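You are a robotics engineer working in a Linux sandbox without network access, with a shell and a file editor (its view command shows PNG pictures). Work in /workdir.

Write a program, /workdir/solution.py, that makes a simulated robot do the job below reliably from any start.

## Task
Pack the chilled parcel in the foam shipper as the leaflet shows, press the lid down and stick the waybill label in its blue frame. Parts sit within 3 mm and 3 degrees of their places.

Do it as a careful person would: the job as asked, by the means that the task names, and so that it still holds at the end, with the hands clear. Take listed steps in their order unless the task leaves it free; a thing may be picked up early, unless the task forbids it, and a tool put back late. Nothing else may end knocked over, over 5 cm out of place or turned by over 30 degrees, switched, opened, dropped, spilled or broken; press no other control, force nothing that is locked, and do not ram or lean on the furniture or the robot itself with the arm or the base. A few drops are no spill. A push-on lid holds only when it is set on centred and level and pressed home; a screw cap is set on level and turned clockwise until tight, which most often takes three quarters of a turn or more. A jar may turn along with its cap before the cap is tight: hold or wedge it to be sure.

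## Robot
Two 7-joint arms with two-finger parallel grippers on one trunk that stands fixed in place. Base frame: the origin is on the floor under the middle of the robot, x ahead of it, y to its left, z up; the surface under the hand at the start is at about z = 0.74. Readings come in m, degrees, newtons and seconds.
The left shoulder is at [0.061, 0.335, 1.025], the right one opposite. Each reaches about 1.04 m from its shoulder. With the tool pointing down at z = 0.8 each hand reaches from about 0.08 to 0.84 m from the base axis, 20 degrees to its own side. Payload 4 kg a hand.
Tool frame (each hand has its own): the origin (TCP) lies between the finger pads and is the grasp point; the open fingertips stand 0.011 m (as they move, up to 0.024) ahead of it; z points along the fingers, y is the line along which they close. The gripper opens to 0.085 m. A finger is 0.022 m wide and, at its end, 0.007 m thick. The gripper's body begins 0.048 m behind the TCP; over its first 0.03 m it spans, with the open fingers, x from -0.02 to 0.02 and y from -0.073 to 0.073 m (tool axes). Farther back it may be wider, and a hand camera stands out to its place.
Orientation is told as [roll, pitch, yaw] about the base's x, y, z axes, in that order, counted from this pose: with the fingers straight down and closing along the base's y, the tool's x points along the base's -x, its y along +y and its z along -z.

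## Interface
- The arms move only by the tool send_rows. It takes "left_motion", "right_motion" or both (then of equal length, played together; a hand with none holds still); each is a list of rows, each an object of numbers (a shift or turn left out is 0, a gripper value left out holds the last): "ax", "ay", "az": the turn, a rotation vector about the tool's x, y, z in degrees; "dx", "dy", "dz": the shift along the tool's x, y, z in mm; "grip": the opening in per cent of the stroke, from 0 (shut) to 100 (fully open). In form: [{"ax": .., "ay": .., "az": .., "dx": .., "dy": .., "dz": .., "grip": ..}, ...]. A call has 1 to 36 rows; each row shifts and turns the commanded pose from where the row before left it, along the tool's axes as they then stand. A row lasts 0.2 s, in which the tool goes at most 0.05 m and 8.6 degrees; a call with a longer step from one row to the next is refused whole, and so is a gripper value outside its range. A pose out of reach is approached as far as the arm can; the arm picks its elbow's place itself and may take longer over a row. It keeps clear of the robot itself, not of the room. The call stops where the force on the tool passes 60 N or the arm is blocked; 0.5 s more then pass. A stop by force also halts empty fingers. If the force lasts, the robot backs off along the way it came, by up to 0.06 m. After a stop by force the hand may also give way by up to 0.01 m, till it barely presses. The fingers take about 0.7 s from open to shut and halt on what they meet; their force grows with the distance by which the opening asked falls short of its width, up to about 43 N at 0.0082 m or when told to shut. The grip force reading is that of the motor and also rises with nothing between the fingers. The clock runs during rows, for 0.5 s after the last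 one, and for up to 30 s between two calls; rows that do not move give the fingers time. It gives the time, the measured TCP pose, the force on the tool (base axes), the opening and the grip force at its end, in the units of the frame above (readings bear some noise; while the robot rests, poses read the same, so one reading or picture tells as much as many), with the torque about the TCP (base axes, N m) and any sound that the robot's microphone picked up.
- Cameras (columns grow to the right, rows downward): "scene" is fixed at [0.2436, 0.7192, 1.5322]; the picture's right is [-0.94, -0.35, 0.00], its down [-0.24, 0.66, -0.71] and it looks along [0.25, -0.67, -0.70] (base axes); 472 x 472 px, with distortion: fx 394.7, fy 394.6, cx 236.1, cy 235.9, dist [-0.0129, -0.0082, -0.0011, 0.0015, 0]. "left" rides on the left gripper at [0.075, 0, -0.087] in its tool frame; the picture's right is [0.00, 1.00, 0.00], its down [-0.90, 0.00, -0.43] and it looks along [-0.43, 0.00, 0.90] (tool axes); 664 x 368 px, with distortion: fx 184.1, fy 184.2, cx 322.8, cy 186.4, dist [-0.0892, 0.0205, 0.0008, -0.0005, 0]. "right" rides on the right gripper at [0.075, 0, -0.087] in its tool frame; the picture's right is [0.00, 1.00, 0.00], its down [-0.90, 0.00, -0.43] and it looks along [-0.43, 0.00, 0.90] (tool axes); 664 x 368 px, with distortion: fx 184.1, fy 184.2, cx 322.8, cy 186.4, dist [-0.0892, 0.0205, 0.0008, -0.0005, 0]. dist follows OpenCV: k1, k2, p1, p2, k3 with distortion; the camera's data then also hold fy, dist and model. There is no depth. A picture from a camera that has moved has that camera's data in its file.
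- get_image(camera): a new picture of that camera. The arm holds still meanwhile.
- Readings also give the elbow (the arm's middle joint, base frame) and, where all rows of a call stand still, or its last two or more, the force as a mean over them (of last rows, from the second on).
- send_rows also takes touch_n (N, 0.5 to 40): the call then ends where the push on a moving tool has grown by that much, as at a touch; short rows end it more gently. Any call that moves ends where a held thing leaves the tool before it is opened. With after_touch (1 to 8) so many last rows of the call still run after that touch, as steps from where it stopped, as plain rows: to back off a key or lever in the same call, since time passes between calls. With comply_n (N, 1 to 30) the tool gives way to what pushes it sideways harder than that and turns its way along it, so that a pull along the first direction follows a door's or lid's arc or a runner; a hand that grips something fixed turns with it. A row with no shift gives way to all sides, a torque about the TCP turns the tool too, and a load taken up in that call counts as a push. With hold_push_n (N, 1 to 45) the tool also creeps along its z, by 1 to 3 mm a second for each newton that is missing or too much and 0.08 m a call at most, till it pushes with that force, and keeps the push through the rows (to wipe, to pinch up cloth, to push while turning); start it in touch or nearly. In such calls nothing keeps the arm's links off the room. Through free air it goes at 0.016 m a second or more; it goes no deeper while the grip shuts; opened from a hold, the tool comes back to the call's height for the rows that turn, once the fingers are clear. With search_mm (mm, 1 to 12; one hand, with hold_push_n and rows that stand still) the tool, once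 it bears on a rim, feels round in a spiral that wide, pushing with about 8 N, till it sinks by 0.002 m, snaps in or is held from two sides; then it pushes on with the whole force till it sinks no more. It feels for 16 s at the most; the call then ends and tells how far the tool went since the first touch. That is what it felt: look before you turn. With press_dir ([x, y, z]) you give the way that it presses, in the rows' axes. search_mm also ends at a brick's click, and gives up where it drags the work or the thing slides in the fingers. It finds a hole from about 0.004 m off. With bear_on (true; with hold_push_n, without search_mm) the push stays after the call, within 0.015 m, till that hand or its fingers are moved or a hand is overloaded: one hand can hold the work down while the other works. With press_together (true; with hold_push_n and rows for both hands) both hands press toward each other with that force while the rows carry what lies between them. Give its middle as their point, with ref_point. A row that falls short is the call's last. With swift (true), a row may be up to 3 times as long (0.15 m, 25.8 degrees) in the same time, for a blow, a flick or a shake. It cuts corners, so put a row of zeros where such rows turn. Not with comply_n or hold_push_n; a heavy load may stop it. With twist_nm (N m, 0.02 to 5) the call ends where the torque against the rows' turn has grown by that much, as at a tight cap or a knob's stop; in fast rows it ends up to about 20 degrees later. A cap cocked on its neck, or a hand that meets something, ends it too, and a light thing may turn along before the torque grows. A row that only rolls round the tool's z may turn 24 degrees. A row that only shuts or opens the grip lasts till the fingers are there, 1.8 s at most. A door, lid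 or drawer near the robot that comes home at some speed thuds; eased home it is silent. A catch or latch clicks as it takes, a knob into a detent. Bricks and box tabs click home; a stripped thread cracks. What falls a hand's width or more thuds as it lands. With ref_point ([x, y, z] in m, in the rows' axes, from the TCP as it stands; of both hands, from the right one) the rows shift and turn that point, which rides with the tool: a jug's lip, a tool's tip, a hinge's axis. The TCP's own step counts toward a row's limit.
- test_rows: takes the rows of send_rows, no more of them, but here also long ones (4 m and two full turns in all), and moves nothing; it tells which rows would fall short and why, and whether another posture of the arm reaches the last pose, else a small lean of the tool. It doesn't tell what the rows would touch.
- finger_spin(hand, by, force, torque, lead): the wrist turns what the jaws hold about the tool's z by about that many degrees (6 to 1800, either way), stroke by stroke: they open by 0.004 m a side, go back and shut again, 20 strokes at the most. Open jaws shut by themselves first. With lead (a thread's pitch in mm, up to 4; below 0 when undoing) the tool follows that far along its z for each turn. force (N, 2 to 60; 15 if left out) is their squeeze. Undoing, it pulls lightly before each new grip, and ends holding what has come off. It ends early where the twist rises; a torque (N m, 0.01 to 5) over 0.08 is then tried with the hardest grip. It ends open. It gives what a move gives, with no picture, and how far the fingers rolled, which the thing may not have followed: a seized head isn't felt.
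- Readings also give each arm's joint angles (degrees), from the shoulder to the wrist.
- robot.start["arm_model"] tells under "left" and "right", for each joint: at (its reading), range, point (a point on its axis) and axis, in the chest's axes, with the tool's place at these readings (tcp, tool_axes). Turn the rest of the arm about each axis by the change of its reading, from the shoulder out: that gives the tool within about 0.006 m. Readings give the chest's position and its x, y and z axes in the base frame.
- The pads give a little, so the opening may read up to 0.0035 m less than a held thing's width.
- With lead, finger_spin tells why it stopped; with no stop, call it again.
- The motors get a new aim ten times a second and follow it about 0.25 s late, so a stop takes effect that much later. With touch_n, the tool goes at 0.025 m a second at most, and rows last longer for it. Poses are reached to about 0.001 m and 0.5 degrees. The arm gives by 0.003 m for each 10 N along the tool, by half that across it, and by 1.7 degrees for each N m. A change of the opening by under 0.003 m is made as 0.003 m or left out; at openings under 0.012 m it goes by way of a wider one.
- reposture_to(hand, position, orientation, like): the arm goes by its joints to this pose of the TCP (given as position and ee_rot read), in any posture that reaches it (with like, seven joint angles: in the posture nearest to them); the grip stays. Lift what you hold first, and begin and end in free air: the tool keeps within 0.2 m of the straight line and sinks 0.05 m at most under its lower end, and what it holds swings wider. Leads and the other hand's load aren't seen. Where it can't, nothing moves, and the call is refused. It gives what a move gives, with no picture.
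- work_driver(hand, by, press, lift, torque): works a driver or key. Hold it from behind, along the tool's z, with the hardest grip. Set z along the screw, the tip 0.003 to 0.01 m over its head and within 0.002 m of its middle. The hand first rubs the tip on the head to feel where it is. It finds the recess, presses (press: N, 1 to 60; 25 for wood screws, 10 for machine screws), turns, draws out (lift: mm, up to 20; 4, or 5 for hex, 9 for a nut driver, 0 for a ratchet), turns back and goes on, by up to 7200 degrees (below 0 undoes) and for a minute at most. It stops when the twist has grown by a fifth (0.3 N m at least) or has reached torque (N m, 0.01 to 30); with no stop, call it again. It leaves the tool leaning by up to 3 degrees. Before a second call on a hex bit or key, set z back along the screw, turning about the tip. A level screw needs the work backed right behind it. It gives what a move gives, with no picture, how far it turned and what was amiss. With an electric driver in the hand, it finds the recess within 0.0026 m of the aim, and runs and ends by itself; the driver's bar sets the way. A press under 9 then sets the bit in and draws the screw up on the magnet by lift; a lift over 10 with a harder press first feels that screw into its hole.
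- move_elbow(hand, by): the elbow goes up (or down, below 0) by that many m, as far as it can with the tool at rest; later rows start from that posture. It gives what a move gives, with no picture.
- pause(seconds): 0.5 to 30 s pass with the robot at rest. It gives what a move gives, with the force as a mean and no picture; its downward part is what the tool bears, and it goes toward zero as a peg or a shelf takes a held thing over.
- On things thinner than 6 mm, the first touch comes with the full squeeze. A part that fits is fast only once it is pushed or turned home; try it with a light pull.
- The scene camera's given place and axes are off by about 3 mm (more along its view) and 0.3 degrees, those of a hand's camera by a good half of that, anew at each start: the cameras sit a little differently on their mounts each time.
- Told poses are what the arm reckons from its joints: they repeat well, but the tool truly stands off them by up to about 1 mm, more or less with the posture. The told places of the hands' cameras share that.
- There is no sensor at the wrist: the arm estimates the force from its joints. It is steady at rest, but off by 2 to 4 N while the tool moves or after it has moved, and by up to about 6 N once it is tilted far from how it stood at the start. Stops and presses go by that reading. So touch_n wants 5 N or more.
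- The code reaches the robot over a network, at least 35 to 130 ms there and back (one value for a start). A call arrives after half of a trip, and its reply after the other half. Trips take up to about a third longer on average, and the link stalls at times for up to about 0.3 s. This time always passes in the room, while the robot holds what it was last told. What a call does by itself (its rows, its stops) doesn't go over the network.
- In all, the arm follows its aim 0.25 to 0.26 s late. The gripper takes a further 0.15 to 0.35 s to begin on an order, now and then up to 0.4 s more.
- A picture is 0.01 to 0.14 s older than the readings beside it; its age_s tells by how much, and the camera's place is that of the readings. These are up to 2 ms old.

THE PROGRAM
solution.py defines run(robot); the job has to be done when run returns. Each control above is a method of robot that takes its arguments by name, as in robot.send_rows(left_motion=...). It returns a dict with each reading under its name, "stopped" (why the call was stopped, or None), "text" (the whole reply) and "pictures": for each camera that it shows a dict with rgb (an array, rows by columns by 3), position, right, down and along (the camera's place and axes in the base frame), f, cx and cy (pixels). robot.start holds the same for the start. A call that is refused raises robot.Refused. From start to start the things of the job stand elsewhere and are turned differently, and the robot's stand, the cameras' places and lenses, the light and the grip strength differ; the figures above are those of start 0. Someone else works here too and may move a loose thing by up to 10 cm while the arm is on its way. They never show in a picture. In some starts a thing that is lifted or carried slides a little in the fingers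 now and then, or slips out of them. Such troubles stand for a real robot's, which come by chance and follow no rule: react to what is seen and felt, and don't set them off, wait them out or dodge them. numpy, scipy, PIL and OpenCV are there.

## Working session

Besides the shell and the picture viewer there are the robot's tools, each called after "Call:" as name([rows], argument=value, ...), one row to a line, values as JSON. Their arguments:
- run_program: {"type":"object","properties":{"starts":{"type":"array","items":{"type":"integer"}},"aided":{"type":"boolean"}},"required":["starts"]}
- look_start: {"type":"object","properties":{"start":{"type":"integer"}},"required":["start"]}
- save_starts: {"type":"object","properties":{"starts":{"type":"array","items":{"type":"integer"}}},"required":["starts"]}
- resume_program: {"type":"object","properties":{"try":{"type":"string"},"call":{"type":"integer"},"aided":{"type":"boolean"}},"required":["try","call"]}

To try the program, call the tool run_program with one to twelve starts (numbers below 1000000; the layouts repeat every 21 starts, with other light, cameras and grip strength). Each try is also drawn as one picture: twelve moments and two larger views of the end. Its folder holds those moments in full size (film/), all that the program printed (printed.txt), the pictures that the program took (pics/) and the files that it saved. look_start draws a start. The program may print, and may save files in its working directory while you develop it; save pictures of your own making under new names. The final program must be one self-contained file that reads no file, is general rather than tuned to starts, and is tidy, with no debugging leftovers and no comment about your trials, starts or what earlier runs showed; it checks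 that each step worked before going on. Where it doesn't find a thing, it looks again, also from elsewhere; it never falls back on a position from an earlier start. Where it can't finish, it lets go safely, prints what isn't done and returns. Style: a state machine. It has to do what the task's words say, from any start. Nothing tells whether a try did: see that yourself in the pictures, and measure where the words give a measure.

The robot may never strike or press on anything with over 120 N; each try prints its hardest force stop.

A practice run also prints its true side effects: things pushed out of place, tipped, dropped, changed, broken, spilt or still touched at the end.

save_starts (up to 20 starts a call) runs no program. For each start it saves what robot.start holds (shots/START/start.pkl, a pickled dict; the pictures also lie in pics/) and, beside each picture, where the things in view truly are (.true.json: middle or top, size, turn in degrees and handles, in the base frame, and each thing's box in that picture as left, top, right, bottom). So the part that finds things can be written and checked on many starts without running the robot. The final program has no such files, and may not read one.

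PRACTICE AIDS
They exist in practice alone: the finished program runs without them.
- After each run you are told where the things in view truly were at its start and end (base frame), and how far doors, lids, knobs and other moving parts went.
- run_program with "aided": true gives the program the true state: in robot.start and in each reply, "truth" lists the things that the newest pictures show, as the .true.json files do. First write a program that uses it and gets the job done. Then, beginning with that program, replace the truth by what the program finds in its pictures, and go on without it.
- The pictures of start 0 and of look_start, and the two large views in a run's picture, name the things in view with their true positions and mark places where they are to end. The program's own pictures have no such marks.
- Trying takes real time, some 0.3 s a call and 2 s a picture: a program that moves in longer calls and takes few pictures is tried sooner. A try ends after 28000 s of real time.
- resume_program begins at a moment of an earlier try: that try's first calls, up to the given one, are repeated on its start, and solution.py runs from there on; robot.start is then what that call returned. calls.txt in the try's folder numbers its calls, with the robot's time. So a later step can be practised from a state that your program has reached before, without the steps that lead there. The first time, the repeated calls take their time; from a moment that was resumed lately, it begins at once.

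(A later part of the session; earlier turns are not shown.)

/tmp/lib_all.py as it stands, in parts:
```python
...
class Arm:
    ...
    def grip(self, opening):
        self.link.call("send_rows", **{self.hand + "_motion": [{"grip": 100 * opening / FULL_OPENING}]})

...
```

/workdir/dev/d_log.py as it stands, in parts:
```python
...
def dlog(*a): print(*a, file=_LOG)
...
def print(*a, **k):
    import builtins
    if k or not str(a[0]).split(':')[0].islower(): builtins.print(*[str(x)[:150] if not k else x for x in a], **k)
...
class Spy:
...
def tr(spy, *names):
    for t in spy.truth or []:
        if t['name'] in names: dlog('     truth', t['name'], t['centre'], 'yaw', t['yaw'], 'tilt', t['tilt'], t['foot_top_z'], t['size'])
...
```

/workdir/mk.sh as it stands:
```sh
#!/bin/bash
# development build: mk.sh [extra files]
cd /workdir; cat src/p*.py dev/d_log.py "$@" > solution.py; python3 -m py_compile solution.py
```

```bash
cd /workdir; sed -n 118,140p runs/099_start150/calls.txt; cat src/p50_arm.py; cat dev/d_log.py
```

```text
118 173.8 s send_rows
119 175.7 s send_rows
120 177.0 s send_rows
121 177.1 s test_rows
122 181.2 s send_rows
123 181.3 s get_image
124 184.2 s send_rows
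125 188.9 s send_rows
126 190.1 s send_rows
127 191.8 s send_rows
128 193.2 s send_rows
129 193.2 s get_image
130 193.5 s test_rows
131 195.3 s send_rows
132 195.4 s get_image
133 195.4 s test_rows
134 197.4 s send_rows
135 197.5 s get_image
136 197.6 s test_rows
137 199.5 s send_rows
138 199.5 s get_image
139 200.3 s test_rows
140 201.9 s send_rows


# ---------------------------------------------------------------- the arms

DOWN = np.diag([-1.0, 1.0, -1.0])
HEADROOM = 0.02                         # between what is carried and the highest thing on the table


class Setback(Exception):
    """A step that didn't work out."""


class Refusal(Setback):
    """A call that the robot refused."""


def between(a, b, step, twist=0.0):
    """Poses along the straight way from a to b, at most `step` apart, turning by `twist` about the vertical."""
    rest = turn_vector(a.R.T @ turn(UP, -twist) @ b.R)
    count = int(np.ceil(max(np.linalg.norm(b.p - a.p) / step, (abs(twist) + np.linalg.norm(rest)) / 8, 1)))
    return [Pose(a.p + (b.p - a.p) * t,
                 turn(UP, twist * t) @ a.R @ Rotation.from_rotvec(rest * t, degrees=True).as_matrix())
            for t in np.arange(1, count + 1) / count]


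def rows(path):
    """The rows that lead from each pose to the next."""
    steps = (np.r_[1000 * a.local(b.p), turn_vector(a.R.T @ b.R)] for a, b in zip(path, path[1:]))
    return [dict(zip(("dx", "dy", "dz", "ax", "ay", "az"), step.tolist())) for step in steps]


class Link:
    """The robot's controls, and the newest readings."""

    def __init__(self, robot):
        self.robot, self.readings = robot, dict(robot.start)

    def call(self, control, **arguments):
        try:
            reply = getattr(self.robot, control)(**arguments)
        except self.robot.Refused as refusal:
            raise Refusal(f"{control} was refused: {refusal}") from refusal
        self.readings.update(reply)
        return reply


class Arm:
    """One arm with its camera. `aim` is the pose that it was last sent to, `load` the plan whose thing it holds."""

    def __init__(self, link, hand):
        self.link, self.hand = link, hand
        chest = Pose(link.readings["chest position"], np.array(link.readings["chest axes"]).T)
        self.kinematics = Kinematics(link.readings["arm_model"][hand], chest)
        self.aim, self.load = self.pose, None
        self.mount, self.gain, self.calibrated = Pose(), 1.0, False
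        self.rest = Pose((0.42, 0.45 * self.kinematics.outward, 1.02), hand_axes(0))

    def reading(self, name):
        return self.link.readings[f"{self.hand}_{name}"]

    @property
    def pose(self):
        turned = Rotation.from_euler("xyz", self.reading("ee_rot"), degrees=True).as_matrix()
        return Pose(self.reading("position"), turned @ DOWN)

    @property
    def width(self):
        return self.reading("gripper_width")

    @property
    def held(self):
        return self.load and self.load.thing

    def is_at(self, pose, distance, angle):
        return np.linalg.norm(self.pose.p - pose.p) < distance and self.pose.angle_to(pose) < angle

    def follow(self, path, opening=None, **options):
        """Goes along the poses, one a row. Tells whether the hand came to the last one."""
        path = [self.aim] + path + path[-1:]
        motion = rows(path)
        if opening is not None:
            motion[0]["grip"] = 100 * opening / FULL_OPENING
        for done in range(0, len(motion), 36):
            part = motion[done:done + 36]
            reply = self.link.call("send_rows", **{self.hand + "_motion": part}, **options)
            self.aim = path[done + len(part)]
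            came = not reply["stopped"] and self.is_at(self.aim, 0.012, 4)
            if not came or not self.is_at(self.aim, 0.0022, 1.2):
                self.aim = self.pose
            if not came:
                return False
        return True

    def can_follow(self, path):
        every = len(path) // 30 + 1
        motion = rows([self.aim] + path[every - 1::every] + path[-1:])
        return "fall short" not in self.link.robot.test_rows(**{self.hand + "_motion": motion})["text"]

    def line(self, goal, step=0.03, **options):
        return self.follow(between(self.aim, goal, step), **options)

    def go(self, goal, step=0.03, **options):
        if not self.line(goal, step, **options):
            raise Setback(f"the {self.hand} hand didn't get where it was sent")

    def lift(self, height):
        self.line(self.within_reach(self.aim.raised(height)))

    def back_off(self, distance, step=0.01):
        self.line(self.aim.moved(-distance * self.aim.R[:, 2]), step)

    def settle(self, goal):
        """Takes out what the hand stands off the goal, and gives the aim at which it stands best."""
        for _ in range(3):
            off = goal.p - self.pose.p
            if np.hypot(*off[:2]) < 0.0008 and abs(off[2]) < 0.0012 and self.pose.angle_to(goal) < 0.6:
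                break
            self.line(Pose(self.aim.p + 0.7 * off, goal.R))
        return self.aim

    def grip(self, opening):
        self.link.call("send_rows", **{self.hand + "_motion": [{"grip": 100 * opening / FULL_OPENING}]})

    def let_go(self):
        self.grip(self.load.release)
        self.load = None

    def reposture(self, goal):
        """Goes to the goal by the joints, into the easiest posture. Tells whether there was a way."""
        angles, _ = self.kinematics.posture(goal, 0.733)
        if angles is None:
            return False
        orientation = Rotation.from_matrix(goal.R @ DOWN).as_euler("xyz", degrees=True)
        try:
            reply = self.link.call("reposture_to", hand=self.hand, position=goal.p.tolist(),
                                   orientation=orientation.tolist(), like=angles.tolist())
        except Refusal:
            return False
        self.aim = goal if self.is_at(goal, 0.0022, 1.2) else self.pose
        if reply["stopped"]:
            raise Setback(f"the {self.hand} arm was stopped")
        return True

    def within_reach(self, pose):
        """The pose, shifted level toward the shoulder or away from it as far as the arm demands."""
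        wrist = self.kinematics.wrist(pose)
        level = np.hypot(*wrist[:2])
        allowed = np.clip(level, self.kinematics.nearest(wrist[2]), np.sqrt(max(0.727 ** 2 - wrist[2] ** 2, 0)))
        return pose.moved((allowed - level) * unit(wrist * [1, 1, 0]))

    def twist_to(self, goal):
        """The turn about the vertical to the goal that keeps the wrist's last joint within its range."""
        model = self.kinematics
        x, y, z, w = Rotation.from_matrix(goal.R @ self.aim.R.T).as_quat()
        twist = wrap(np.degrees(2 * np.arctan2(z, w)))
        angles, _ = model.posture(self.within_reach(goal), 0.733)
        if angles is None:
            return twist
        swing = wrap(bearing(model.wrist(goal)) - bearing(model.wrist(self.aim)))
        roll = swing + model.signs[6] * (self.reading("joint angles")[6] - angles[6])
        return roll + wrap(twist - roll)

    def route(self, goal, twist, room):
        """The way across over everything on the table, bent where there is too little room."""
        start, end, routes = self.aloft(self.aim, room), self.aloft(goal, room), []
        for back, up in ((0, 0), (0.05, 0), (0.1, 0), (0.05, 0.05), (0.15, 0.05), (-0.08, 0.05)):
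            a, b = (pose.moved(np.array([-back, 0, up])) for pose in (start, end))
            across = [start] + between(start, a, 0.04) + between(a, b, 0.046, twist) + between(b, end, 0.04)
            across = [self.within_reach(self.aloft(pose, room)) for pose in across]
            routes.append((min(room.gaps(pose.at(self.shape()), self.held).min() for pose in across), across))
            if routes[-1][0] > 0.012:
                break
        return max(routes, key=first)[1]

    def shape(self):
        """Points over the hand and its load, in tool axes."""
        return np.vstack([hand_points(FULL_OPENING)] + ([self.load.outline()] if self.load else []))

    def aloft(self, pose, room, headroom=HEADROOM):
        """The pose, raised till the hand and its load are over everything on the table."""
        level = room.highest(self.held) + headroom
        return pose.raised(max(0.0, level - pose.at(self.shape())[:, 2].min()))

    def way(self, goal, room):
        """A path up, across and down to the goal that the arm can follow, or None."""
        near = self.twist_to(goal)
        for twist in (near, near - 360 * np.sign(near))[:1 + (abs(near) > 70)]:
            across = self.route(goal, twist, room)
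            corners = [self.aim] + across + [goal]
            path = [pose for a, b in zip(corners, corners[1:])
                    if np.linalg.norm(a.p - b.p) > 2e-4 or a.angle_to(b) > 0.1
                    for pose in between(a, b, 0.048 if b in across[1:] else 0.03)] or [goal]
            if self.can_follow(path):
                return path
        return None

    def detour(self, goal, room):
        """Changes the arm's posture on the way to the goal, by way of its rest if need be. Gives the path left."""
        self.line(self.within_reach(self.aloft(self.aim, room, 0.07)))
        if self.reading("joint angles")[1] < 0:
            # The shoulder has turned over; it can only turn back where the upper arm stands upright.
            self.line(self.rest)
            self.reposture(self.rest)
        above = [self.within_reach(self.aloft(goal, room, headroom)) for headroom in (0.07, 0.04, HEADROOM)]
        if not self.reposture(above[0]):
            self.follow(self.way(self.rest, room) or [])
            self.reposture(self.rest)
            path = self.way(goal, room)
            if path:
                return path
            if not any(map(self.reposture, above)):
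                raise Setback(f"the {self.hand} arm finds no way there")
        return between(self.aim, goal, 0.03)

    def travel(self, goal, room, opening=FULL_OPENING):
        """Goes to the goal over everything on the table. Empty fingers take the given opening on the way."""
        if room.gaps(goal.at(hand_points(opening)), self.held).min() < -0.005:
            raise Setback(f"there is no room for the {self.hand} hand")
        self.follow(self.way(goal, room) or self.detour(goal, room), None if self.load else opening)
        if self.link.readings["stopped"]:
            raise Setback(f"the {self.hand} arm was stopped on its way")
        if not self.is_at(goal, 0.0022, 1.2):
            self.go(goal)

    def retire(self, room):
        if not self.is_at(self.rest, 0.01, 5):
            self.travel(self.rest, room)

    def press(self, pads, forces, room):
        """Presses straight down with the shut fingertips at each of these poses in turn."""
        self.travel(pads[0].raised(0.03), room, opening=0)
        for pad, force in zip(pads, forces):
            over = pad.at_height(max(self.aim.p[2], pad.p[2] + 0.012))
            self.follow(between(self.aim, over, 0.04) + between(over, pad.raised(0.002), 0.008))
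            self.follow([self.aim] * 9, hold_push_n=force, press_dir=(-pad.R[2]).tolist(), bear_on=True)
            firm = self.reading("contact_force")[2] > 0.6 * force and -0.025 < self.pose.p[2] - pad.p[2] < 0.006
            self.line(self.aim.at_height(pad.p[2] + 0.035), 0.015)
            if not firm:
                raise Setback("the fingers found nothing firm to press")

    def body(self, pose, opening):
        """Points along the arm and over its hand at a pose, each with the radius of what lies round it."""
        hand = pose.at(hand_points(opening))
        angles, _ = self.kinematics.posture(pose, 0.733)
        joints = self.kinematics.forward(self.reading("joint angles") if angles is None else angles)[1]
        links = np.vstack([np.linspace(joints[1], joints[3], 8), np.linspace(joints[3], joints[5], 8)])
        return np.vstack([hand, links]), np.r_[np.zeros(len(hand)), np.full(len(links), 0.05)]

    def crowding(self, pose, opening, others):
        """A cost that grows as the arm at this pose nears the other arm's bodies, and is infinite close by."""
        points, radii = self.body(pose, opening)
        gap = min((spatial.distance.cdist(points, other) - radii[:, None] - thick).min() for other, thick in others)
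        return 0.6 / gap if gap > 0.03 else np.inf

    def look(self):
        """A new view, without the fingers."""
        view = View(self.link.robot.get_image(camera=self.hand)["pictures"][self.hand], self.mount, self.gain)
        view.hide_fingers(self.pose, self.width)
        return view


# ================= development wrapper (not part of the final program) =================
import pickle, time, traceback, os, sys
_LOG = open('log.txt', 'w', buffering=1)
def dlog(*a): print(*a, file=_LOG)
NAMES = {SHIPPER: 'foam shipper', LID: 'foam lid', LABEL: 'waybill label', CHILLI: 'chilli sauce bottle', HONEY: 'honey bottle',
         BRICK: 'ice brick', LONG_DIVIDER: 'long divider', SHORT_DIVIDER: 'short divider'}
def print(*a, **k):
    import builtins
    if k or not str(a[0]).split(':')[0].islower(): builtins.print(*[str(x)[:150] if not k else x for x in a], **k)
def r1(v, k=1000): return np.round(np.array(v) * k, 1).tolist()
class Spy:
    def __init__(s, robot, n0=0):
        s._r, s.Refused, s.start, s.n, s.truth, s.pics, s.state, s.job = robot, robot.Refused, robot.start, n0, robot.start.get('truth'), [], '', None
        s.first = {}; s.last = ''; s.end = Pose()
    def __getattr__(s, name):
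        f = getattr(s._r, name)
        def call(**kw):
            forced = False
            if name == 'send_rows' and DROP and s.job and s.job.plan and s.job.plan.arm.load and (s.job.plan.arm.hand + '_motion') in kw:
                key = s.job.plan.arm.hand + '_motion'; k = DROP(s.job, s, kw[key])
                if k is not None:
                    k = min(k, len(kw[key]) - 1); m = [dict(x) for x in kw[key][:k + 3]]; m += [{} for _ in range(k + 9 - len(m))]
                    m[k]['grip'] = min(100, 100 * (s.job.plan.arm.width + 0.006) / 0.085); m[k + 4]['grip'] = 0
                    kw = {key: m}; forced = True; dlog('  FORCED DROP', s.job.plan.thing.kind.name, 'row', k)
            r = f(**kw); s.n += 1
            if forced: r['stopped'] = 'forced'
            if name == 'get_image':
                s.truth = r.get('truth')
                s.pics.append((s.state, kw['camera'], r['pictures'][kw['camera']], {k: v for k, v in s.job.link.readings.items() if k not in ('pictures', 'truth', 'arm_model')}, s.truth, s.n))
                with open('pics.pkl', 'ab') as fh: pickle.dump(s.pics.pop(), fh)
                s.report(kw['camera'])
            elif name == 'test_rows':
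                if 'fall short' in r['text']: dlog('  #%d test' % s.n, r['text'][:230])
            else:
                h = kw.get('hand') or ('left' if 'left_motion' in kw else 'right')
                if h + '_position' in r:
                    extra = [l for l in r['text'].split('\n') if l and not any(l.startswith(k) for k in ('clock', 'left_', 'right_', 'chest', 'left joints', 'right joints'))]
                    dlog('  #%d t%.1f %s %s n%d' % (s.n, r['clock'], name[:5], h[0], len(kw.get(h + '_motion', []))), r[h + '_position'], 'F', r[h + '_contact_force'], 'w', r[h + '_gripper_width'], r[h + '_grasp_force'],
                         'q', np.round(r[h + '_joint angles']).astype(int).tolist(), ' '.join(extra)[:200])
            return r
        return call
    def true(s, thing, near):
        T = [t for t in s.truth or [] if t['name'] == NAMES.get(thing.kind)]
        return min(T, key=lambda t: np.linalg.norm(np.array(t['centre']) - near), default=None)
    def report(s, cam):
        job = s.job; plan = job.plan
        msg = '  #%d pic %s' % (s.n, cam)
        lab = isinstance(plan, LabelPlan)
        if lab: s.end = plan.end; plan = None
        if s.truth and not plan and job.room.at(LID_PLACE):
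            T = {t['name']: t for t in s.truth}; a, b = T.get('waybill label'), T.get('foam lid')
            if a and b:
                fr = (job.room.one(LID).pose @ s.end).R
                msg += ' | label-lid %s yaw %.1f tilt %s z %s lid tilt %s' % (r1((np.array(a['centre']) - b['centre']) @ fr), wrap(a['yaw'] + 90 - b['yaw'], 180), a['tilt'], a['foot_top_z'], b['tilt'])
            if b: msg += ' | lid true-believed %s' % r1(np.array(b['centre']) - job.room.one(LID).pose.at([0, 0, 0.037]))
        if s.truth and plan:
            th = plan.thing; held = bool(plan.arm.load)
            pose = plan.arm.pose @ plan.in_hand if held else th.pose
            mid = pose.at([0, 0, th.kind.height / 2]); t = s.true(th, mid)
            if t:
                frame = plan.arm.pose.R if held else job.room.one(SHIPPER).pose.R if th.place else np.eye(3)
                yaw = wrap(t['yaw'] + (90 if th.kind in (BRICK, LABEL) else 0) - pose.yaw, 180) if th.kind.period else 0
                msg += ' | true-believed %s %s yaw %.1f tilt %s' % ('tool' if held else 'box' if th.place else 'base', r1((np.array(t['centre']) - mid) @ frame), yaw, t['tilt'])
            sh = job.room.one(SHIPPER); t = s.true(sh, sh.pose.p)
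            if t: msg += ' | shipper %s %.1f' % (r1((np.array(t['centre']) - sh.pose.p)[:2]), wrap(t['yaw'] - sh.pose.yaw, 180))
        dlog(msg)
_fit_init = Fit.__init__
def _fit(self, shape, guess, *a, **k):
    _fit_init(self, shape, guess, *a, **k)
    fr = sys._getframe(1)
    if fr.f_code.co_name == '<genexpr>': fr = sys._getframe(2)
    caller = fr.f_code.co_name
    if caller not in ('find', '<listcomp>', 'racked', 'find_rack', 'find_lid') and not (caller == 'note_slide' and self.share < 0.45):
        R = fr.f_locals['tool'].R if caller == 'note_slide' else np.eye(3)
        if caller == 'note_slide': guess = fr.f_locals['held']
        dlog('     fit[%s] share %.2f n%d shift %s turn %.1f' % (caller, self.share, self.seen, r1((self.pose.p - guess.p) @ R), self.pose.angle_to(guess)))
Fit.__init__ = _fit
_match = Print.match
_minimize = optimize.minimize
class optimize:
    @staticmethod
    def minimize(*a, **k):
        r = _minimize(*a, **k); dlog('     match', np.round(r.x, 1).tolist(), round(float(-r.fun), 2)); return r
def _m(self, *a, **k):
    return _match(self, *a, **k)
Print.match = _m
KIND_LIST = [SHIPPER, LID, LABEL, RACK, CHILLI, HONEY, BRICK, LONG_DIVIDER, SHORT_DIVIDER]
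class Pk(pickle.Pickler):
    def persistent_id(s, o):
        if isinstance(o, Kind): return ('kind', o.name)
        if isinstance(o, Place) and o in PACKING: return ('place', PACKING.index(o))
        if o is LABEL_PLACE: return ('labelplace', 0)
        if isinstance(o, View): return ('none', 0)
        if isinstance(o, Link): return ('link', 0)
        if type(o).__name__ in ('Pose', 'Thing', 'Room', 'Arm', 'Kinematics', 'Plan', 'Grasp', 'Place') and False: return None
class Un(pickle.Unpickler):
    def persistent_load(s, p): return [k for k in KIND_LIST if k.name == p[1]][0] if p[0] == 'kind' else PACKING[p[1]] if p[0] == 'place' else LABEL_PLACE if p[0] == 'labelplace' else None if p[0] == 'none' else s.link
    def find_class(s, m, n): return globals()[n] if n in globals() and isinstance(globals()[n], type) else super().find_class(m, n)
def snapshot(job, state, n):
    import types
    mod = sys.modules.setdefault(Pose.__module__, types.ModuleType(Pose.__module__))
    for k, v in globals().items():
        if isinstance(v, type) and v.__module__ == Pose.__module__: setattr(mod, k, v)
    os.makedirs('snap', exist_ok=True)
    with open('snap/%04d_%s.pkl' % (n, state), 'wb') as f:
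        Pk(f).dump({k: v for k, v in job.__dict__.items() if not callable(v)})
RESUME = None; STOP_AT = None; HOOK = None; DROP = None
def run(robot):
    spy = Spy(robot)
    if RESUME:
        spy.n = int(os.path.basename(RESUME[0]).split('_')[0])
        job = Job.__new__(Job); link = Link(spy); u = Un(open(RESUME[0], 'rb')); u.link = link
        job.__dict__.update(dict(views={}, print=None, pressed=set(), surveys=1)); job.__dict__.update(u.load()); job.link = link
        if job.__dict__.get('lid_pressed'): job.pressed.add(LID)
        for t in job.room.things: t.__dict__.setdefault('fallen', False); t.__dict__.setdefault('tried', [])
        if job.plan:
            job.plan.__dict__.setdefault('searches', 0); job.plan.__dict__.setdefault('sequel', None); job.plan.__dict__.setdefault('unsure', False)
        job.__dict__.setdefault('drags', 0)
        if hasattr(job.room, 'furniture'): job.room.furniture[0] = (Pose(), [TRUNK])
        job.__dict__.setdefault('sought', job.plan and job.plan.thing)
        for a in job.arms: a.calibrated = True; a.__dict__.setdefault('load', None)
        if not hasattr(job.room, 'furniture'):
            rack = job.room.one(RACK).pose
            job.room.furniture = [(Pose(), [TRUNK]), (rack @ LEAFLET_FOOT, [LEAFLET]), (rack, NEXT_STATIONS + [BACK_WALL])]
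    else:
        job = Job(spy)
    spy.job = job
    def traced(name):
        f = getattr(Job, name)
        def state():
            spy.state = name; t0 = time.process_time()
            p = job.plan
            dlog('== %s #%d t%.1f %s' % (name, spy.n, job.link.readings.get('clock', 0), ('%s %s pitch %d lean %d depth %d cost %.0f' % (p.thing.kind.name, p.arm.hand, np.degrees(np.arcsin(p.grasp.tool.R[2, 0])), p.grasp.tipped.tilt, p.grasp.depth * 1000, p.cost)) if p and name == 'approach' else ''))
            if name in ('choose', 'inspect_divider') and spy.last == 'seek':
                th = job.sought; t = spy.true(th, th.middle())
                dlog('     FOUND', th.kind.name, th.middle().round(3).tolist(), 'tilt %.0f' % th.pose.tilt, th.fallen, t and ('err', r1(t['centre'] - th.middle()), 'tilt', t['tilt']))
            spy.last = name
            if name == 'let_go': dlog('     LETGO', r1((p.arm.pose.p - p.put(job.room).p) @ job.room.one(SHIPPER).pose.R))
            if name in SNAP_STATES: snapshot(job, name, spy.n)
            if STOP_AT and STOP_AT(job, name): return None
            try:
                return f(job)
            except Setback as e:
                dlog('!! setback', e); raise
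            except ValueError:
                dlog(traceback.format_exc()); raise
        state.__name__ = name
        return state
    for name in STATE_NAMES:
        if hasattr(Job, name): setattr(job, name, traced(name))
    try:
        if HOOK: HOOK(job, spy)
        else: run_from(job, RESUME[1]) if RESUME else job.run()
    except Exception:
        dlog(traceback.format_exc()); print(traceback.format_exc()[-600:])
    dlog('== end t%.1f' % job.link.readings.get('clock', 0))
def run_from(job, name):
    real = job.survey
    def once():
        job.survey = real
        return getattr(job, name)
    job.survey = once
    job.run()
STATE_NAMES = 'inspect_divider survey take_stock seek choose approach take hand_over drag carry insert set_down set_lid let_go inspect inspect_lid press_lid recover retry show_divider seek_shipper sight_label pinch_label post_watcher lay_label stick_label free_finger press_label inspect_label finish'.split()
SNAP_STATES = 'choose recover seek hand_over drag pinch_label post_watcher lay_label stick_label show_divider'.split()
def tr(spy, *names):
    for t in spy.truth or []:
        if t['name'] in names: dlog('     truth', t['name'], t['centre'], 'yaw', t['yaw'], 'tilt', t['tilt'], t['foot_top_z'], t['size'])
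def snap_path(run, n):
    import glob
    return glob.glob('/workdir/runs/%s/snap/%04d_*.pkl' % (run, n))[0]
def relink(job, spy):
    job.link = Link(spy)
    for a in job.arms: a.link = job.link
```

```bash
cd /workdir; cat > dev/x49.py <<'E'
def HOOK(job, spy):
    arm = job.arms[1]; r = job.link.readings
    dlog(arm.hand, {k: v for k, v in r.items() if k.startswith('right_')}, r.get('stopped'))
    def see(w):
        dlog('--', w); job.link.robot.get_image(camera='right'); tr(spy, 'honey bottle', 'short divider', 'foam shipper')
    see('now')
Spy.report = lambda s, cam: None
E
./mk.sh dev/x49.py; sed -i 's/^def run(robot):\n    spy/&/' solution.py; python3 - <<'E'
s=open('/workdir/solution.py').read()
print(s.count('robot.start'))
E
ls runs/099_start150; ls runs/099_start150/pics | head -80 | tr '\n' ' '; cat runs/100_start150/log.txt | cut -c1-260
```

```text
3
calls.txt
film
film.png
pics
printed.txt
solution.py
000_left.json 000_left.png 000_right.json 000_right.png 000_scene.json 000_scene.png 006_left.json 006_left.png 010_left.json 010_left.png 013_left.json 013_left.png 017_left.json 017_left.png 021_left.json 021_left.png 024_left.json 024_left.png 030_right.json 030_right.png 034_right.json 034_right.png 037_right.json 037_right.png 041_right.json 041_right.png 045_right.json 045_right.png 048_right.json 048_right.png 055_left.json 055_left.png 065_left.json 065_left.png 073_left.json 073_left.png 077_left.json 077_left.png 086_left.json 086_left.png 094_left.json 094_left.png 098_left.json 098_left.png 107_left.json 107_left.png 114_left.json 114_left.png 121_right.json 121_right.png 129_right.json 129_right.png 136_right.json 136_right.png 139_right.json 139_right.png 149_right.json 149_right.png 156_right.json 156_right.png 159_right.json 159_right.png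 162_right.json 162_right.png 165_right.json 165_right.png 168_right.json 168_right.png 172_right.json 172_right.png 175_right.json 175_right.png 183_right.json 183_right.png 191_right.json 191_right.png 194_right.json 194_right.png 203_right.json 203_right.png right {'right_position': [0.4839, 0.1093, 0.8358], 'right_ee_rot': [-0.1, 0.1, -86.1], 'right_contact_force': [-1.0, 1.0, 0.4], 'right_ft_torque': [-0.2, -0.26, -0.01], 'right_gripper_width': 0.0358, 'right_grasp_force': 27.5, 'right_joint angles': [33.4, 54.9
-- down
     truth foam shipper [0.484, 0.077, 0.771] yaw 4.0 tilt 0 [0.74, 0.803] [0.273, 0.156, 0.063]
     truth short divider [0.513, 0.079, 0.776] yaw -86.0 tilt 0 [0.754, 0.798] [0.118, 0.003, 0.044]
     truth short divider [0.453, 0.075, 0.776] yaw -86.0 tilt 0 [0.754, 0.798] [0.118, 0.003, 0.044]
     truth honey bottle [0.483, 0.109, 0.793] yaw -33.0 tilt 0 [0.754, 0.832] [0.052, 0.052, 0.078]
     truth honey bottle [0.486, 0.047, 0.793] yaw 177.0 tilt 0 [0.754, 0.832] [0.052, 0.052, 0.078]
  #2 t190.1 send_ r n1 [0.4832, 0.1082, 0.8361] F [-1.4, 0.8, -0.5] w 0.0477 0.1 q [33, 55, -28, 65, 24, 66, 33] 
-- open
     truth foam shipper [0.484, 0.077, 0.771] yaw 4.0 tilt 0 [0.74, 0.803] [0.273, 0.156, 0.063]
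     truth short divider [0.513, 0.079, 0.777] yaw -86.0 tilt 0 [0.755, 0.799] [0.118, 0.003, 0.044]
     truth short divider [0.453, 0.075, 0.777] yaw -86.0 tilt 0 [0.755, 0.799] [0.118, 0.003, 0.044]
     truth honey bottle [0.483, 0.108, 0.794] yaw -33.0 tilt 0 [0.755, 0.833] [0.052, 0.052, 0.078]
     truth honey bottle [0.486, 0.047, 0.794] yaw 177.0 tilt 0 [0.755, 0.833] [0.052, 0.052, 0.078]
  #4 t191.5 send_ r n4 [0.483, 0.1089, 0.866] F [-1.1, 1.5, -0.4] w 0.0477 0.1 q [33, 53, -28, 63, 24, 70, 34] 
-- up
     truth foam shipper [0.484, 0.077, 0.771] yaw 4.0 tilt 0 [0.74, 0.803] [0.273, 0.156, 0.063]
     truth short divider [0.513, 0.079, 0.777] yaw -86.0 tilt 0 [0.755, 0.799] [0.118, 0.003, 0.044]
     truth short divider [0.453, 0.075, 0.777] yaw -86.0 tilt 0 [0.755, 0.799] [0.118, 0.003, 0.044]
     truth honey bottle [0.483, 0.108, 0.794] yaw -33.0 tilt 0 [0.755, 0.833] [0.052, 0.052, 0.078]
     truth honey bottle [0.486, 0.047, 0.794] yaw 177.0 tilt 0 [0.755, 0.833] [0.052, 0.052, 0.078]
== end t191.5
```

Call:
resume_program(try="099_start150", call=127, aided=true)

```text
start 150: the program ran to its end; ended at 192 s after 1 calls; force stops 0; side effects: none; picture: runs/101_start150/film.png
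truly, at the start (base frame, m): foam shipper middle [0.484, 0.077, 0.771], turned 4.0 degrees; long divider middle [0.763, 0.03, 0.767], turned -90.0 degrees; short divider middle [0.725, 0.03, 0.767], turned -90.0 degrees; short divider middle [0.687, 0.03, 0.767], turned -90.0 degrees; chilli sauce bottle middle [0.618, -0.099, 0.779], turned -72.0 degrees; honey bottle middle [0.698, -0.354, 0.779], turned -131.0 degrees; chilli sauce bottle middle [0.566, -0.195, 0.779], turned -36.0 degrees; chilli sauce bottle middle [0.453, -0.356, 0.779], turned 162.0 degrees; honey bottle middle [0.716, -0.129, 0.779], turned 111.0 degrees; chilli sauce bottle middle [0.425, -0.178, 0.779], turned 45.0 degrees; ice brick middle [0.335, 0.349, 0.774], turned 142.0 degrees; ice brick middle [0.623, 0.437, 0.774], turned -33.0 degrees; ice brick middle [0.378, 0.236, 0.774], turned 120.0 degrees; ice brick middle [0.858, 0.391, 0.774], turned -126.0 degrees; foam lid middle [0.588, 0.269, 0.777], turned -2.0 degrees; waybill label middle [0.718, -0.24, 0.815], turned -90.0 degrees
truly, at the end (base frame, m): foam shipper middle [0.484, 0.077, 0.771], turned 4.0 degrees; long divider middle [0.485, 0.077, 0.777], turned 4.0 degrees; short divider middle [0.515, 0.079, 0.777], turned -93.0 degrees; short divider middle [0.454, 0.075, 0.777], turned -86.0 degrees; chilli sauce bottle middle [0.618, -0.099, 0.779], turned -72.0 degrees; honey bottle middle [0.489, 0.11, 0.794], turned -34.0 degrees; chilli sauce bottle middle [0.566, -0.195, 0.779], turned -36.0 degrees; chilli sauce bottle middle [0.453, -0.356, 0.779], turned 162.0 degrees; honey bottle middle [0.486, 0.047, 0.794], turned 177.0 degrees; chilli sauce bottle middle [0.425, -0.178, 0.779], turned 45.0 degrees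; ice brick middle [0.335, 0.349, 0.774], turned 142.0 degrees; ice brick middle [0.623, 0.437, 0.774], turned -33.0 degrees; ice brick middle [0.378, 0.236, 0.774], turned 120.0 degrees; ice brick middle [0.858, 0.391, 0.774], turned -126.0 degrees; foam lid middle [0.588, 0.269, 0.777], turned -2.0 degrees; waybill label middle [0.718, -0.24, 0.815], turned -90.0 degrees
```

```bash
cd /workdir; cat runs/101_start150/log.txt | cut -c1-460; head -3 runs/100_start150/log.txt | cut -c1-600; ls runs/101_start150 runs/101_start150/film runs/101_start150/pics; cat runs/099_start150/printed.txt
```

```text
right {'right_position': [0.4833, 0.1086, 0.8953], 'right_ee_rot': [-0.1, 0.1, -86.1], 'right_contact_force': [-0.5, 0.3, -0.3], 'right_ft_torque': [-0.15, -0.15, 0.01], 'right_gripper_width': 0.0477, 'right_grasp_force': 0.0, 'right_joint angles': [33.5, 51.1, -28.8, 60.3, 22.9, 73.6, 34.6], 'right_elbow': [0.335, -0.155, 1.2909]} None
-- now
     truth foam shipper [0.484, 0.077, 0.771] yaw 4.0 tilt 0 [0.74, 0.803] [0.273, 0.156, 0.063]
     truth short divider [0.515, 0.079, 0.777] yaw -93.0 tilt 0 [0.755, 0.799] [0.118, 0.003, 0.044]
     truth short divider [0.454, 0.075, 0.777] yaw -86.0 tilt 1 [0.755, 0.799] [0.118, 0.003, 0.044]
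     truth honey bottle [0.489, 0.11, 0.794] yaw -34.0 tilt 0 [0.755, 0.833] [0.052, 0.052, 0.078]
     truth honey bottle [0.486, 0.047, 0.794] yaw 177.0 tilt 0 [0.755, 0.833] [0.052, 0.052, 0.078]
== end t191.8
right {'right_position': [0.4839, 0.1093, 0.8358], 'right_ee_rot': [-0.1, 0.1, -86.1], 'right_contact_force': [-1.0, 1.0, 0.4], 'right_ft_torque': [-0.2, -0.26, -0.01], 'right_gripper_width': 0.0358, 'right_grasp_force': 27.5, 'right_joint angles': [33.4, 54.9, -27.9, 64.3, 24.5, 66.3, 33.1], 'right_elbow': [0.349, -0.146, 1.2689]} stopped in row 21 (right hand): the force on the tool changed by as much as was asked; the commanded pose now lies on the row's line, as far along as the tool got
-- down
     truth foam shipper [0.484, 0.077, 0.771] yaw 4.0 tilt 0 [0.74, 0.803] [0.273, 0.156, 0.063]
runs/101_start150:
calls.txt
film
film.png
log.txt
pics
pics.pkl
printed.txt
solution.py

runs/101_start150/film:
00_184s.png
01_184s.png
02_184s.png
03_184s.png
04_184s.png
05_184s.png
06_192s.png
07_192s.png
08_192s.png
09_192s.png
10_192s.png
11_192s.png

runs/101_start150/pics:
156_right.json
156_right.png
insert: the chilli sauce bottle doesn't go in
insert: the chilli sauce bottle doesn't go in
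The parcel is packed, shut and labelled.
```

Call:
resume_program(try="099_start150", call=126, aided=true)

```text
start 150: the program ran to its end; ended at 190 s after 1 calls; force stops 0; side effects: cold bottle1 is still touched; picture: runs/102_start150/film.png
truly, at the start (base frame, m): foam shipper middle [0.484, 0.077, 0.771], turned 4.0 degrees; long divider middle [0.763, 0.03, 0.767], turned -90.0 degrees; short divider middle [0.725, 0.03, 0.767], turned -90.0 degrees; short divider middle [0.687, 0.03, 0.767], turned -90.0 degrees; chilli sauce bottle middle [0.618, -0.099, 0.779], turned -72.0 degrees; honey bottle middle [0.698, -0.354, 0.779], turned -131.0 degrees; chilli sauce bottle middle [0.566, -0.195, 0.779], turned -36.0 degrees; chilli sauce bottle middle [0.453, -0.356, 0.779], turned 162.0 degrees; honey bottle middle [0.716, -0.129, 0.779], turned 111.0 degrees; chilli sauce bottle middle [0.425, -0.178, 0.779], turned 45.0 degrees; ice brick middle [0.335, 0.349, 0.774], turned 142.0 degrees; ice brick middle [0.623, 0.437, 0.774], turned -33.0 degrees; ice brick middle [0.378, 0.236, 0.774], turned 120.0 degrees; ice brick middle [0.858, 0.391, 0.774], turned -126.0 degrees; foam lid middle [0.588, 0.269, 0.777], turned -2.0 degrees; waybill label middle [0.718, -0.24, 0.815], turned -90.0 degrees
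truly, at the end (base frame, m): foam shipper middle [0.484, 0.077, 0.771], turned 4.0 degrees; long divider middle [0.484, 0.077, 0.777], turned 4.0 degrees; short divider middle [0.515, 0.079, 0.777], turned -92.0 degrees; short divider middle [0.454, 0.075, 0.777], turned -86.0 degrees; chilli sauce bottle middle [0.618, -0.099, 0.779], turned -72.0 degrees; honey bottle middle [0.489, 0.109, 0.794], turned -33.0 degrees; chilli sauce bottle middle [0.566, -0.195, 0.779], turned -36.0 degrees; chilli sauce bottle middle [0.453, -0.356, 0.779], turned 162.0 degrees; honey bottle middle [0.486, 0.047, 0.794], turned 177.0 degrees; chilli sauce bottle middle [0.425, -0.178, 0.779], turned 45.0 degrees; ice brick middle [0.335, 0.349, 0.774], turned 142.0 degrees; ice brick middle [0.623, 0.437, 0.774], turned -33.0 degrees; ice brick middle [0.378, 0.236, 0.774], turned 120.0 degrees; ice brick middle [0.858, 0.391, 0.774], turned -126.0 degrees; foam lid middle [0.588, 0.269, 0.777], turned -2.0 degrees; waybill label middle [0.718, -0.24, 0.815], turned -90.0 degrees
```

```bash
cd /workdir; cat runs/102_start150/log.txt | cut -c1-460 | head -1; cat src/p05_const.py; cat src/p40_kinds.py; cat src/p25_hand.py
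cat > dev/x50.py <<'E'
def HOOK(job, spy):
    arm = job.arms[1]; r = job.link.readings
    def see(w):
        dlog('--', w); job.link.robot.get_image(camera='right'); tr(spy, 'honey bottle', 'short divider')
    arm.grip(0.047); see('open')
Spy.report = lambda s, cam: None
E
./mk.sh dev/x50.py
```

```text
right {'right_position': [0.4837, 0.1092, 0.8352], 'right_ee_rot': [-0.1, 0.1, -86.1], 'right_contact_force': [-0.6, 1.5, -0.3], 'right_mean force': [-0.95, 1.18, -0.3], 'right_ft_torque': [-0.28, -0.24, 0.02], 'right_gripper_width': 0.0477, 'right_grasp_force': 0.1, 'right_joint angles': [33.4, 54.9, -27.9, 64.5, 24.6, 66.1, 33.1], 'right_elbow': [0.3491, -0.1473, 1.269]} None
# Sizes in metres. A thing's origin is the middle of its underside, its x its long level axis.
TABLE = 0.740
SHIPPER_HALF = (0.1365, 0.078)          # outside of the shipper and of the lid
CAVITY_HALF = (0.119, 0.0605)
CROSS_WALL = 0.093                      # the walls between the bottles' bay and the brick pockets
FLOOR, WALL_TOP, LEDGE, LIP, CAPS = 0.015, 0.042, 0.054, 0.063, 0.093
LID_TOP, HANDLE_TOP = 0.0555, 0.074
HANDLE_AT, HANDLE_HALF = 0.101, (0.011, 0.035)
FRAME_HALF, FRAME_LINE = (0.0745, 0.0555), 0.004
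LABEL_HALF, LABEL_LEVEL = (0.065, 0.046), 0.0755
RACK_HALF, RACK_TOP, RACK_SLOTS = (0.099, 0.058), 0.005, (-0.026, 0.012, 0.050)
FULL_OPENING = 0.085
CAMERA_AT = np.array([0.075, 0, -0.087])


# ---------------------------------------------------------------- the things of the job

def slab(half, bottom, top):
    return box_corners((-half[0], half[0]), (-half[1], half[1]), (bottom, top))


def facing(edges, eye, least):
    """Keeps the edges from whose dark side the eye looks, by at least the slope `least`."""
    rays = eye - edges.points
    return edges.only(-(rays * edges.bright).sum(1) > least * rays[:, 2])


class Body:
    """An upright box in a thing's axes, with its upright edges rounded by `radius`."""

    def __init__(self, half, bottom, top, centre=(0, 0), radius=0.0):
        self.centre = np.array([*centre, (bottom + top) / 2])
        self.half, self.radius = np.array([*half, (top - bottom) / 2]), radius
        if radius:
            self.corners = np.vstack([circle(radius, bottom, 12), circle(radius, top, 12)])
        else:
            self.corners = slab(half, bottom, top) + [*centre, 0]

    def distance(self, points):
        q = np.abs(points - self.centre) - self.half + [self.radius, self.radius, 0]
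        side = np.hypot(*np.maximum(q[:, :2], 0).T) + np.minimum(q[:, :2].max(1), 0) - self.radius
        return np.hypot(np.maximum(side, 0), np.maximum(q[:, 2], 0)) + np.minimum(np.maximum(side, q[:, 2]), 0)

    def hides(self, points, eye):
        """Tells for each point whether the box stands between it and the eye."""
        shares = (self.centre + np.outer(SIDES, self.half)[:, None] - points) / (eye - points + 1e-9)
        enter, leave = shares.min(0).max(1), shares.max(0).min(1)
        return (enter > 0.005) & (enter < leave)


class Kind:
    """What a kind of thing measures and looks like. `shape(eye)` gives the edges to fit, `layers` the cuts
    to search with, `period` the turn after which it looks the same (None: any)."""

    def __init__(self, name, bodies, shape, layers=(), period=180, base=TABLE):
        self.name, self.bodies, self.shape = name, bodies, shape
        self.layers, self.period, self.base = layers, period, base
        self.corners = np.vstack([body.corners for body in bodies])
        self.size = np.hypot(*self.corners[:, :2].T).max()
        self.height = self.corners[:, 2].max()

    def top_shape(self, eye):
        """The edges that still show once the thing is packed."""
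        return [edges.only(edges.points[:, 2] > 0.033) for edges in self.shape(eye)]

    def outline(self, eye):
        """The edges of a divider that hangs free."""
        return [silhouette("card", [self.corners], eye)]

    def spot(self, views, area, count, base=None):
        """Rough poses of such things in the area, each with a score."""
        large = self.size > 0.05
        yaws = np.arange(0, self.period, 4 if large else 10) if self.period else [0.0]
        return search(self.layers, yaws, views, area, base or self.base, 0.004 if large else 0.003, count)

    def find(self, views, area, count=1, guesses=(), base=None):
        """Up to `count` fits of such things standing in the area, the best first."""
        fits = [(Fit(self.shape, pose, views, reaches=(8, 4, 2, 2)), 0.6) for pose in guesses]
        for pose, score in self.spot(views, area, count + 3, base):
            # A single picture places a thing poorly along the line of sight.
            sight = unit((pose.p - views[0].camera.p) * [1, 1, 0])
            fits += [(Fit(self.shape, pose.moved(sight * shift), views, reaches=(8, 4, 2, 2)), score)
                     for shift in ((0, -0.012, 0.012) if len(views) == 1 else (0,))]
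        found = []
        for fit, _ in sorted(fits, key=lambda pair: -pair[0].share - pair[1]):
            if fit.good(0.45) and all(np.linalg.norm(fit.pose.p - other.pose.p) > 0.025 for other in found):
                found.append(fit)
        return found[:count]


SHIPPER_OUTSIDE = rectangle("light", SHIPPER_HALF, LEDGE)
SHIPPER_INSIDE = rectangle("light", CAVITY_HALF, LIP, bright_inside=False)
LABEL_EDGES = rectangle("light", LABEL_HALF, 0.0, pitch=0.004)
RACK_EDGES = rectangle("brown", RACK_HALF, RACK_TOP)
BOTTLE_PIECES = [np.vstack([circle(0.0175, 0.078), circle(0.0175, 0.058)]),
                 np.vstack([circle(0.017, 0.058), circle(0.026, 0.045), circle(0.026, 0.034)])]
BRICK_PIECES = [np.vstack([slab((0.0272, 0.0093), 0.0025, 0.0655), slab((0.0247, 0.0068), 0, 0.068)])]


def shipper_shape(eye):
    return [facing(SHIPPER_OUTSIDE, eye, -1.0), facing(SHIPPER_INSIDE, eye, 0.15)]


def rack_shape(eye):
    return [facing(RACK_EDGES, eye, -0.3)]


def bottle_kind(name, colour):
    bodies = [Body((r, r), bottom, top, radius=r)
              for r, bottom, top in ((0.026, 0, 0.047), (0.0215, 0.047, 0.053), (0.0175, 0.053, 0.078))]
    layers = [Layer("is " + colour, z, (r, r), r) for z, r in ((0.077, 0.0175), (0.042, 0.026))]
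    return Kind(name, bodies, lambda eye: [silhouette(colour, BOTTLE_PIECES, eye)], layers, None)


def divider_kind(name, length):
    half = (length / 2, 0.0015)
    top = rectangle("brown", half, 0.044, pitch=0.004, trim=0.001)
    return Kind(name, [Body(half, 0, 0.044)], lambda eye: [top])


def frame_lines(z, width=1.0, pitch=0.006):
    """The outer and inner edges of the lid's blue frame."""
    return [rectangle("blue", np.add(FRAME_HALF, side * FRAME_LINE / 2) * (1, width), z, side > 0, pitch, 0.007)
            for side in SIDES]


def lid_kind(width):
    """The lid, squeezed to this share of its width."""
    half, frame, handle = (np.multiply(half, (1, width)) for half in (SHIPPER_HALF, FRAME_HALF, HANDLE_HALF))
    edges = [rectangle("light", half, LID_TOP)] + frame_lines(LID_TOP, width)
    bodies = [Body(half, 0, LID_TOP)] + [Body(handle, LID_TOP, HANDLE_TOP, (s * HANDLE_AT, 0)) for s in SIDES]
    return Kind("lid", bodies, lambda eye: edges,
                [Layer("is white", LID_TOP, half, shows=(-0.03, -0.002)),
                 Layer("is ink", LID_TOP, frame, shows=(-0.002, 0.002), lacks=(0.006, 0.012))])


WALL = 0.0175 / 2
SHIPPER = Kind("shipper",
               [Body(SHIPPER_HALF, 0, FLOOR)]
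               + [Body((SHIPPER_HALF[0], WALL), 0, LIP, (0, s * (CAVITY_HALF[1] + WALL))) for s in SIDES]
               + [Body((WALL, SHIPPER_HALF[1]), 0, LIP, (s * (CAVITY_HALF[0] + WALL), 0)) for s in SIDES]
               + [Body((0.0035, CAVITY_HALF[1]), 0, WALL_TOP, (s * CROSS_WALL, 0)) for s in SIDES],
               shipper_shape,
               [Layer("is white", LEDGE, SHIPPER_HALF, shows=(-0.015, -0.002)),
                Layer("is white", LIP, CAVITY_HALF, shows=(0.001, 0.008), lacks=(-0.010, -0.002))])
LID, SQUEEZED_LID = lid_kind(1.0), lid_kind(0.6)
LABEL = Kind("waybill label", [Body(LABEL_HALF, 0, 0.0005)], lambda eye: [LABEL_EDGES],
             [Layer("is paper", 0.0, LABEL_HALF, shows=(-0.012, -0.001))], base=TABLE + LABEL_LEVEL)
RACK = Kind("divider rack",
            [Body((RACK_HALF[0], 0.046), 0, RACK_TOP, (0, 0.012))]
            + [Body((half, 0.0052), 0, 0.016, (0, slot)) for half, slot in zip((0.093, 0.063, 0.063), RACK_SLOTS)],
            rack_shape, [Layer("is brown", RACK_TOP, RACK_HALF, shows=(-0.03, -0.002))])
CHILLI = bottle_kind("chilli sauce bottle", "red")
HONEY = bottle_kind("honey bottle", "yellow")
BRICK = Kind("ice brick", [Body((0.0275, 0.0095), 0, 0.068)],
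             lambda eye: [silhouette("blue", BRICK_PIECES, eye, 0.002)],
             [Layer("is blue", z, (0.0275, 0.0095)) for z in (0.066, 0.035, 0.003)])
LONG_DIVIDER = divider_kind("long divider", 0.179)
SHORT_DIVIDER = divider_kind("short divider", 0.118)


# ---------------------------------------------------------------- the hand's shape

def box_corners(x, y, z):
    return np.array([(a, b, c) for a in x for b in y for c in z], float)


def circle(radius, z, count=28):
    return np.array([radius * heading(360 * (k + 0.5) / count) + z * UP for k in range(count)])


def tip_ahead(opening):
    """How far the fingertips stand ahead of the TCP: they swing forward as they shut."""
    return np.sqrt(0.05715 ** 2 - (opening / 2 - 0.005) ** 2) - 0.0325


def fingertips(spot, axes):
    """The tool's pose at which the shut fingertips, pitched or not, just touch a level face at this spot."""
    return Pose(spot - tip_ahead(0) * axes[:, 2] + 0.011 * np.sign(round(axes[2, 0], 2)) * axes[:, 0], axes)


def finger_sections(opening):
    """Cross sections of one finger from its tip back to the palm, each as four corners in tool axes."""
    y, tip = opening / 2, tip_ahead(opening)
    rows = [(tip, y, y + 0.007, 0.011), (tip - 0.019, y, y + 0.010, 0.011), (tip - 0.036, y, y + 0.016, 0.014),
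            (tip - 0.050, 0.6 * y, y + 0.030, 0.020), (-0.062, 0.0, 0.054 + 0.45 * y, 0.020),
            (-0.085, 0.0, 0.054 + 0.45 * y, 0.020)]
    return [box_corners((-x, x), (inner, outer), (z,)) for z, inner, outer, x in rows]


@functools.lru_cache(maxsize=None)
def jaw_faces(opening):
    """The planes round the fingers' ends and the space between them, each as its outward normal and offset."""
    finger = np.vstack(finger_sections(opening)[:3])
    return np.unique(spatial.ConvexHull(np.vstack([finger, finger * [1, -1, 1]])).equations.round(6), axis=0)


@functools.lru_cache(maxsize=None)
def hand_points(opening):
    """Points over the fingers, palm, wrist and camera in tool axes, for checking the room around them."""
    s = finger_sections(opening)
    finger = np.vstack([a + (b - a) * t for a, b in zip(s, s[1:]) for t in (0, 0.33, 0.67)] + s[-1:])
    finger = np.vstack([finger, finger * [0, 1, 1]])
    return np.vstack([finger, finger * [1, -1, 1]]
                     + [circle(r, -z, 12) for z, r in ((0.085, 0.038), (0.12, 0.044), (0.17, 0.047),
                                                       (0.22, 0.047), (0.27, 0.047), (0.32, 0.05))]
                     + [box_corners((0.058,), (-0.02, 0.02), (-0.092,)),
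                        box_corners((0.092,), (-0.02, 0.02), (-0.076,)),
                        box_corners((0.106,), (-0.02, 0.02), (-0.105,)),
                        box_corners((0.085,), (-0.046, 0, 0.046), (-0.150, -0.185)),
                        box_corners((-0.062,), (-0.025, 0.025), (-0.090, -0.135))])
```

Call:
resume_program(try="099_start150", call=125, aided=true)

```text
start 150: the program ran to its end; ended at 190 s after 2 calls; force stops 0; side effects: cold bottle1 is still touched; picture: runs/103_start150/film.png
truly, at the start (base frame, m): foam shipper middle [0.484, 0.077, 0.771], turned 4.0 degrees; long divider middle [0.763, 0.03, 0.767], turned -90.0 degrees; short divider middle [0.725, 0.03, 0.767], turned -90.0 degrees; short divider middle [0.687, 0.03, 0.767], turned -90.0 degrees; chilli sauce bottle middle [0.618, -0.099, 0.779], turned -72.0 degrees; honey bottle middle [0.698, -0.354, 0.779], turned -131.0 degrees; chilli sauce bottle middle [0.566, -0.195, 0.779], turned -36.0 degrees; chilli sauce bottle middle [0.453, -0.356, 0.779], turned 162.0 degrees; honey bottle middle [0.716, -0.129, 0.779], turned 111.0 degrees; chilli sauce bottle middle [0.425, -0.178, 0.779], turned 45.0 degrees; ice brick middle [0.335, 0.349, 0.774], turned 142.0 degrees; ice brick middle [0.623, 0.437, 0.774], turned -33.0 degrees; ice brick middle [0.378, 0.236, 0.774], turned 120.0 degrees; ice brick middle [0.858, 0.391, 0.774], turned -126.0 degrees; foam lid middle [0.588, 0.269, 0.777], turned -2.0 degrees; waybill label middle [0.718, -0.24, 0.815], turned -90.0 degrees
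truly, at the end (base frame, m): foam shipper middle [0.484, 0.077, 0.771], turned 4.0 degrees; long divider middle [0.484, 0.077, 0.777], turned 4.0 degrees; short divider middle [0.515, 0.079, 0.777], turned -92.0 degrees; short divider middle [0.454, 0.075, 0.777], turned -86.0 degrees; chilli sauce bottle middle [0.618, -0.099, 0.779], turned -72.0 degrees; honey bottle middle [0.489, 0.109, 0.794], turned -33.0 degrees; chilli sauce bottle middle [0.566, -0.195, 0.779], turned -36.0 degrees; chilli sauce bottle middle [0.453, -0.356, 0.779], turned 162.0 degrees; honey bottle middle [0.486, 0.047, 0.794], turned 177.0 degrees; chilli sauce bottle middle [0.425, -0.178, 0.779], turned 45.0 degrees; ice brick middle [0.335, 0.349, 0.774], turned 142.0 degrees; ice brick middle [0.623, 0.437, 0.774], turned -33.0 degrees; ice brick middle [0.378, 0.236, 0.774], turned 120.0 degrees; ice brick middle [0.858, 0.391, 0.774], turned -126.0 degrees; foam lid middle [0.588, 0.269, 0.777], turned -2.0 degrees; waybill label middle [0.718, -0.24, 0.815], turned -90.0 degrees
```

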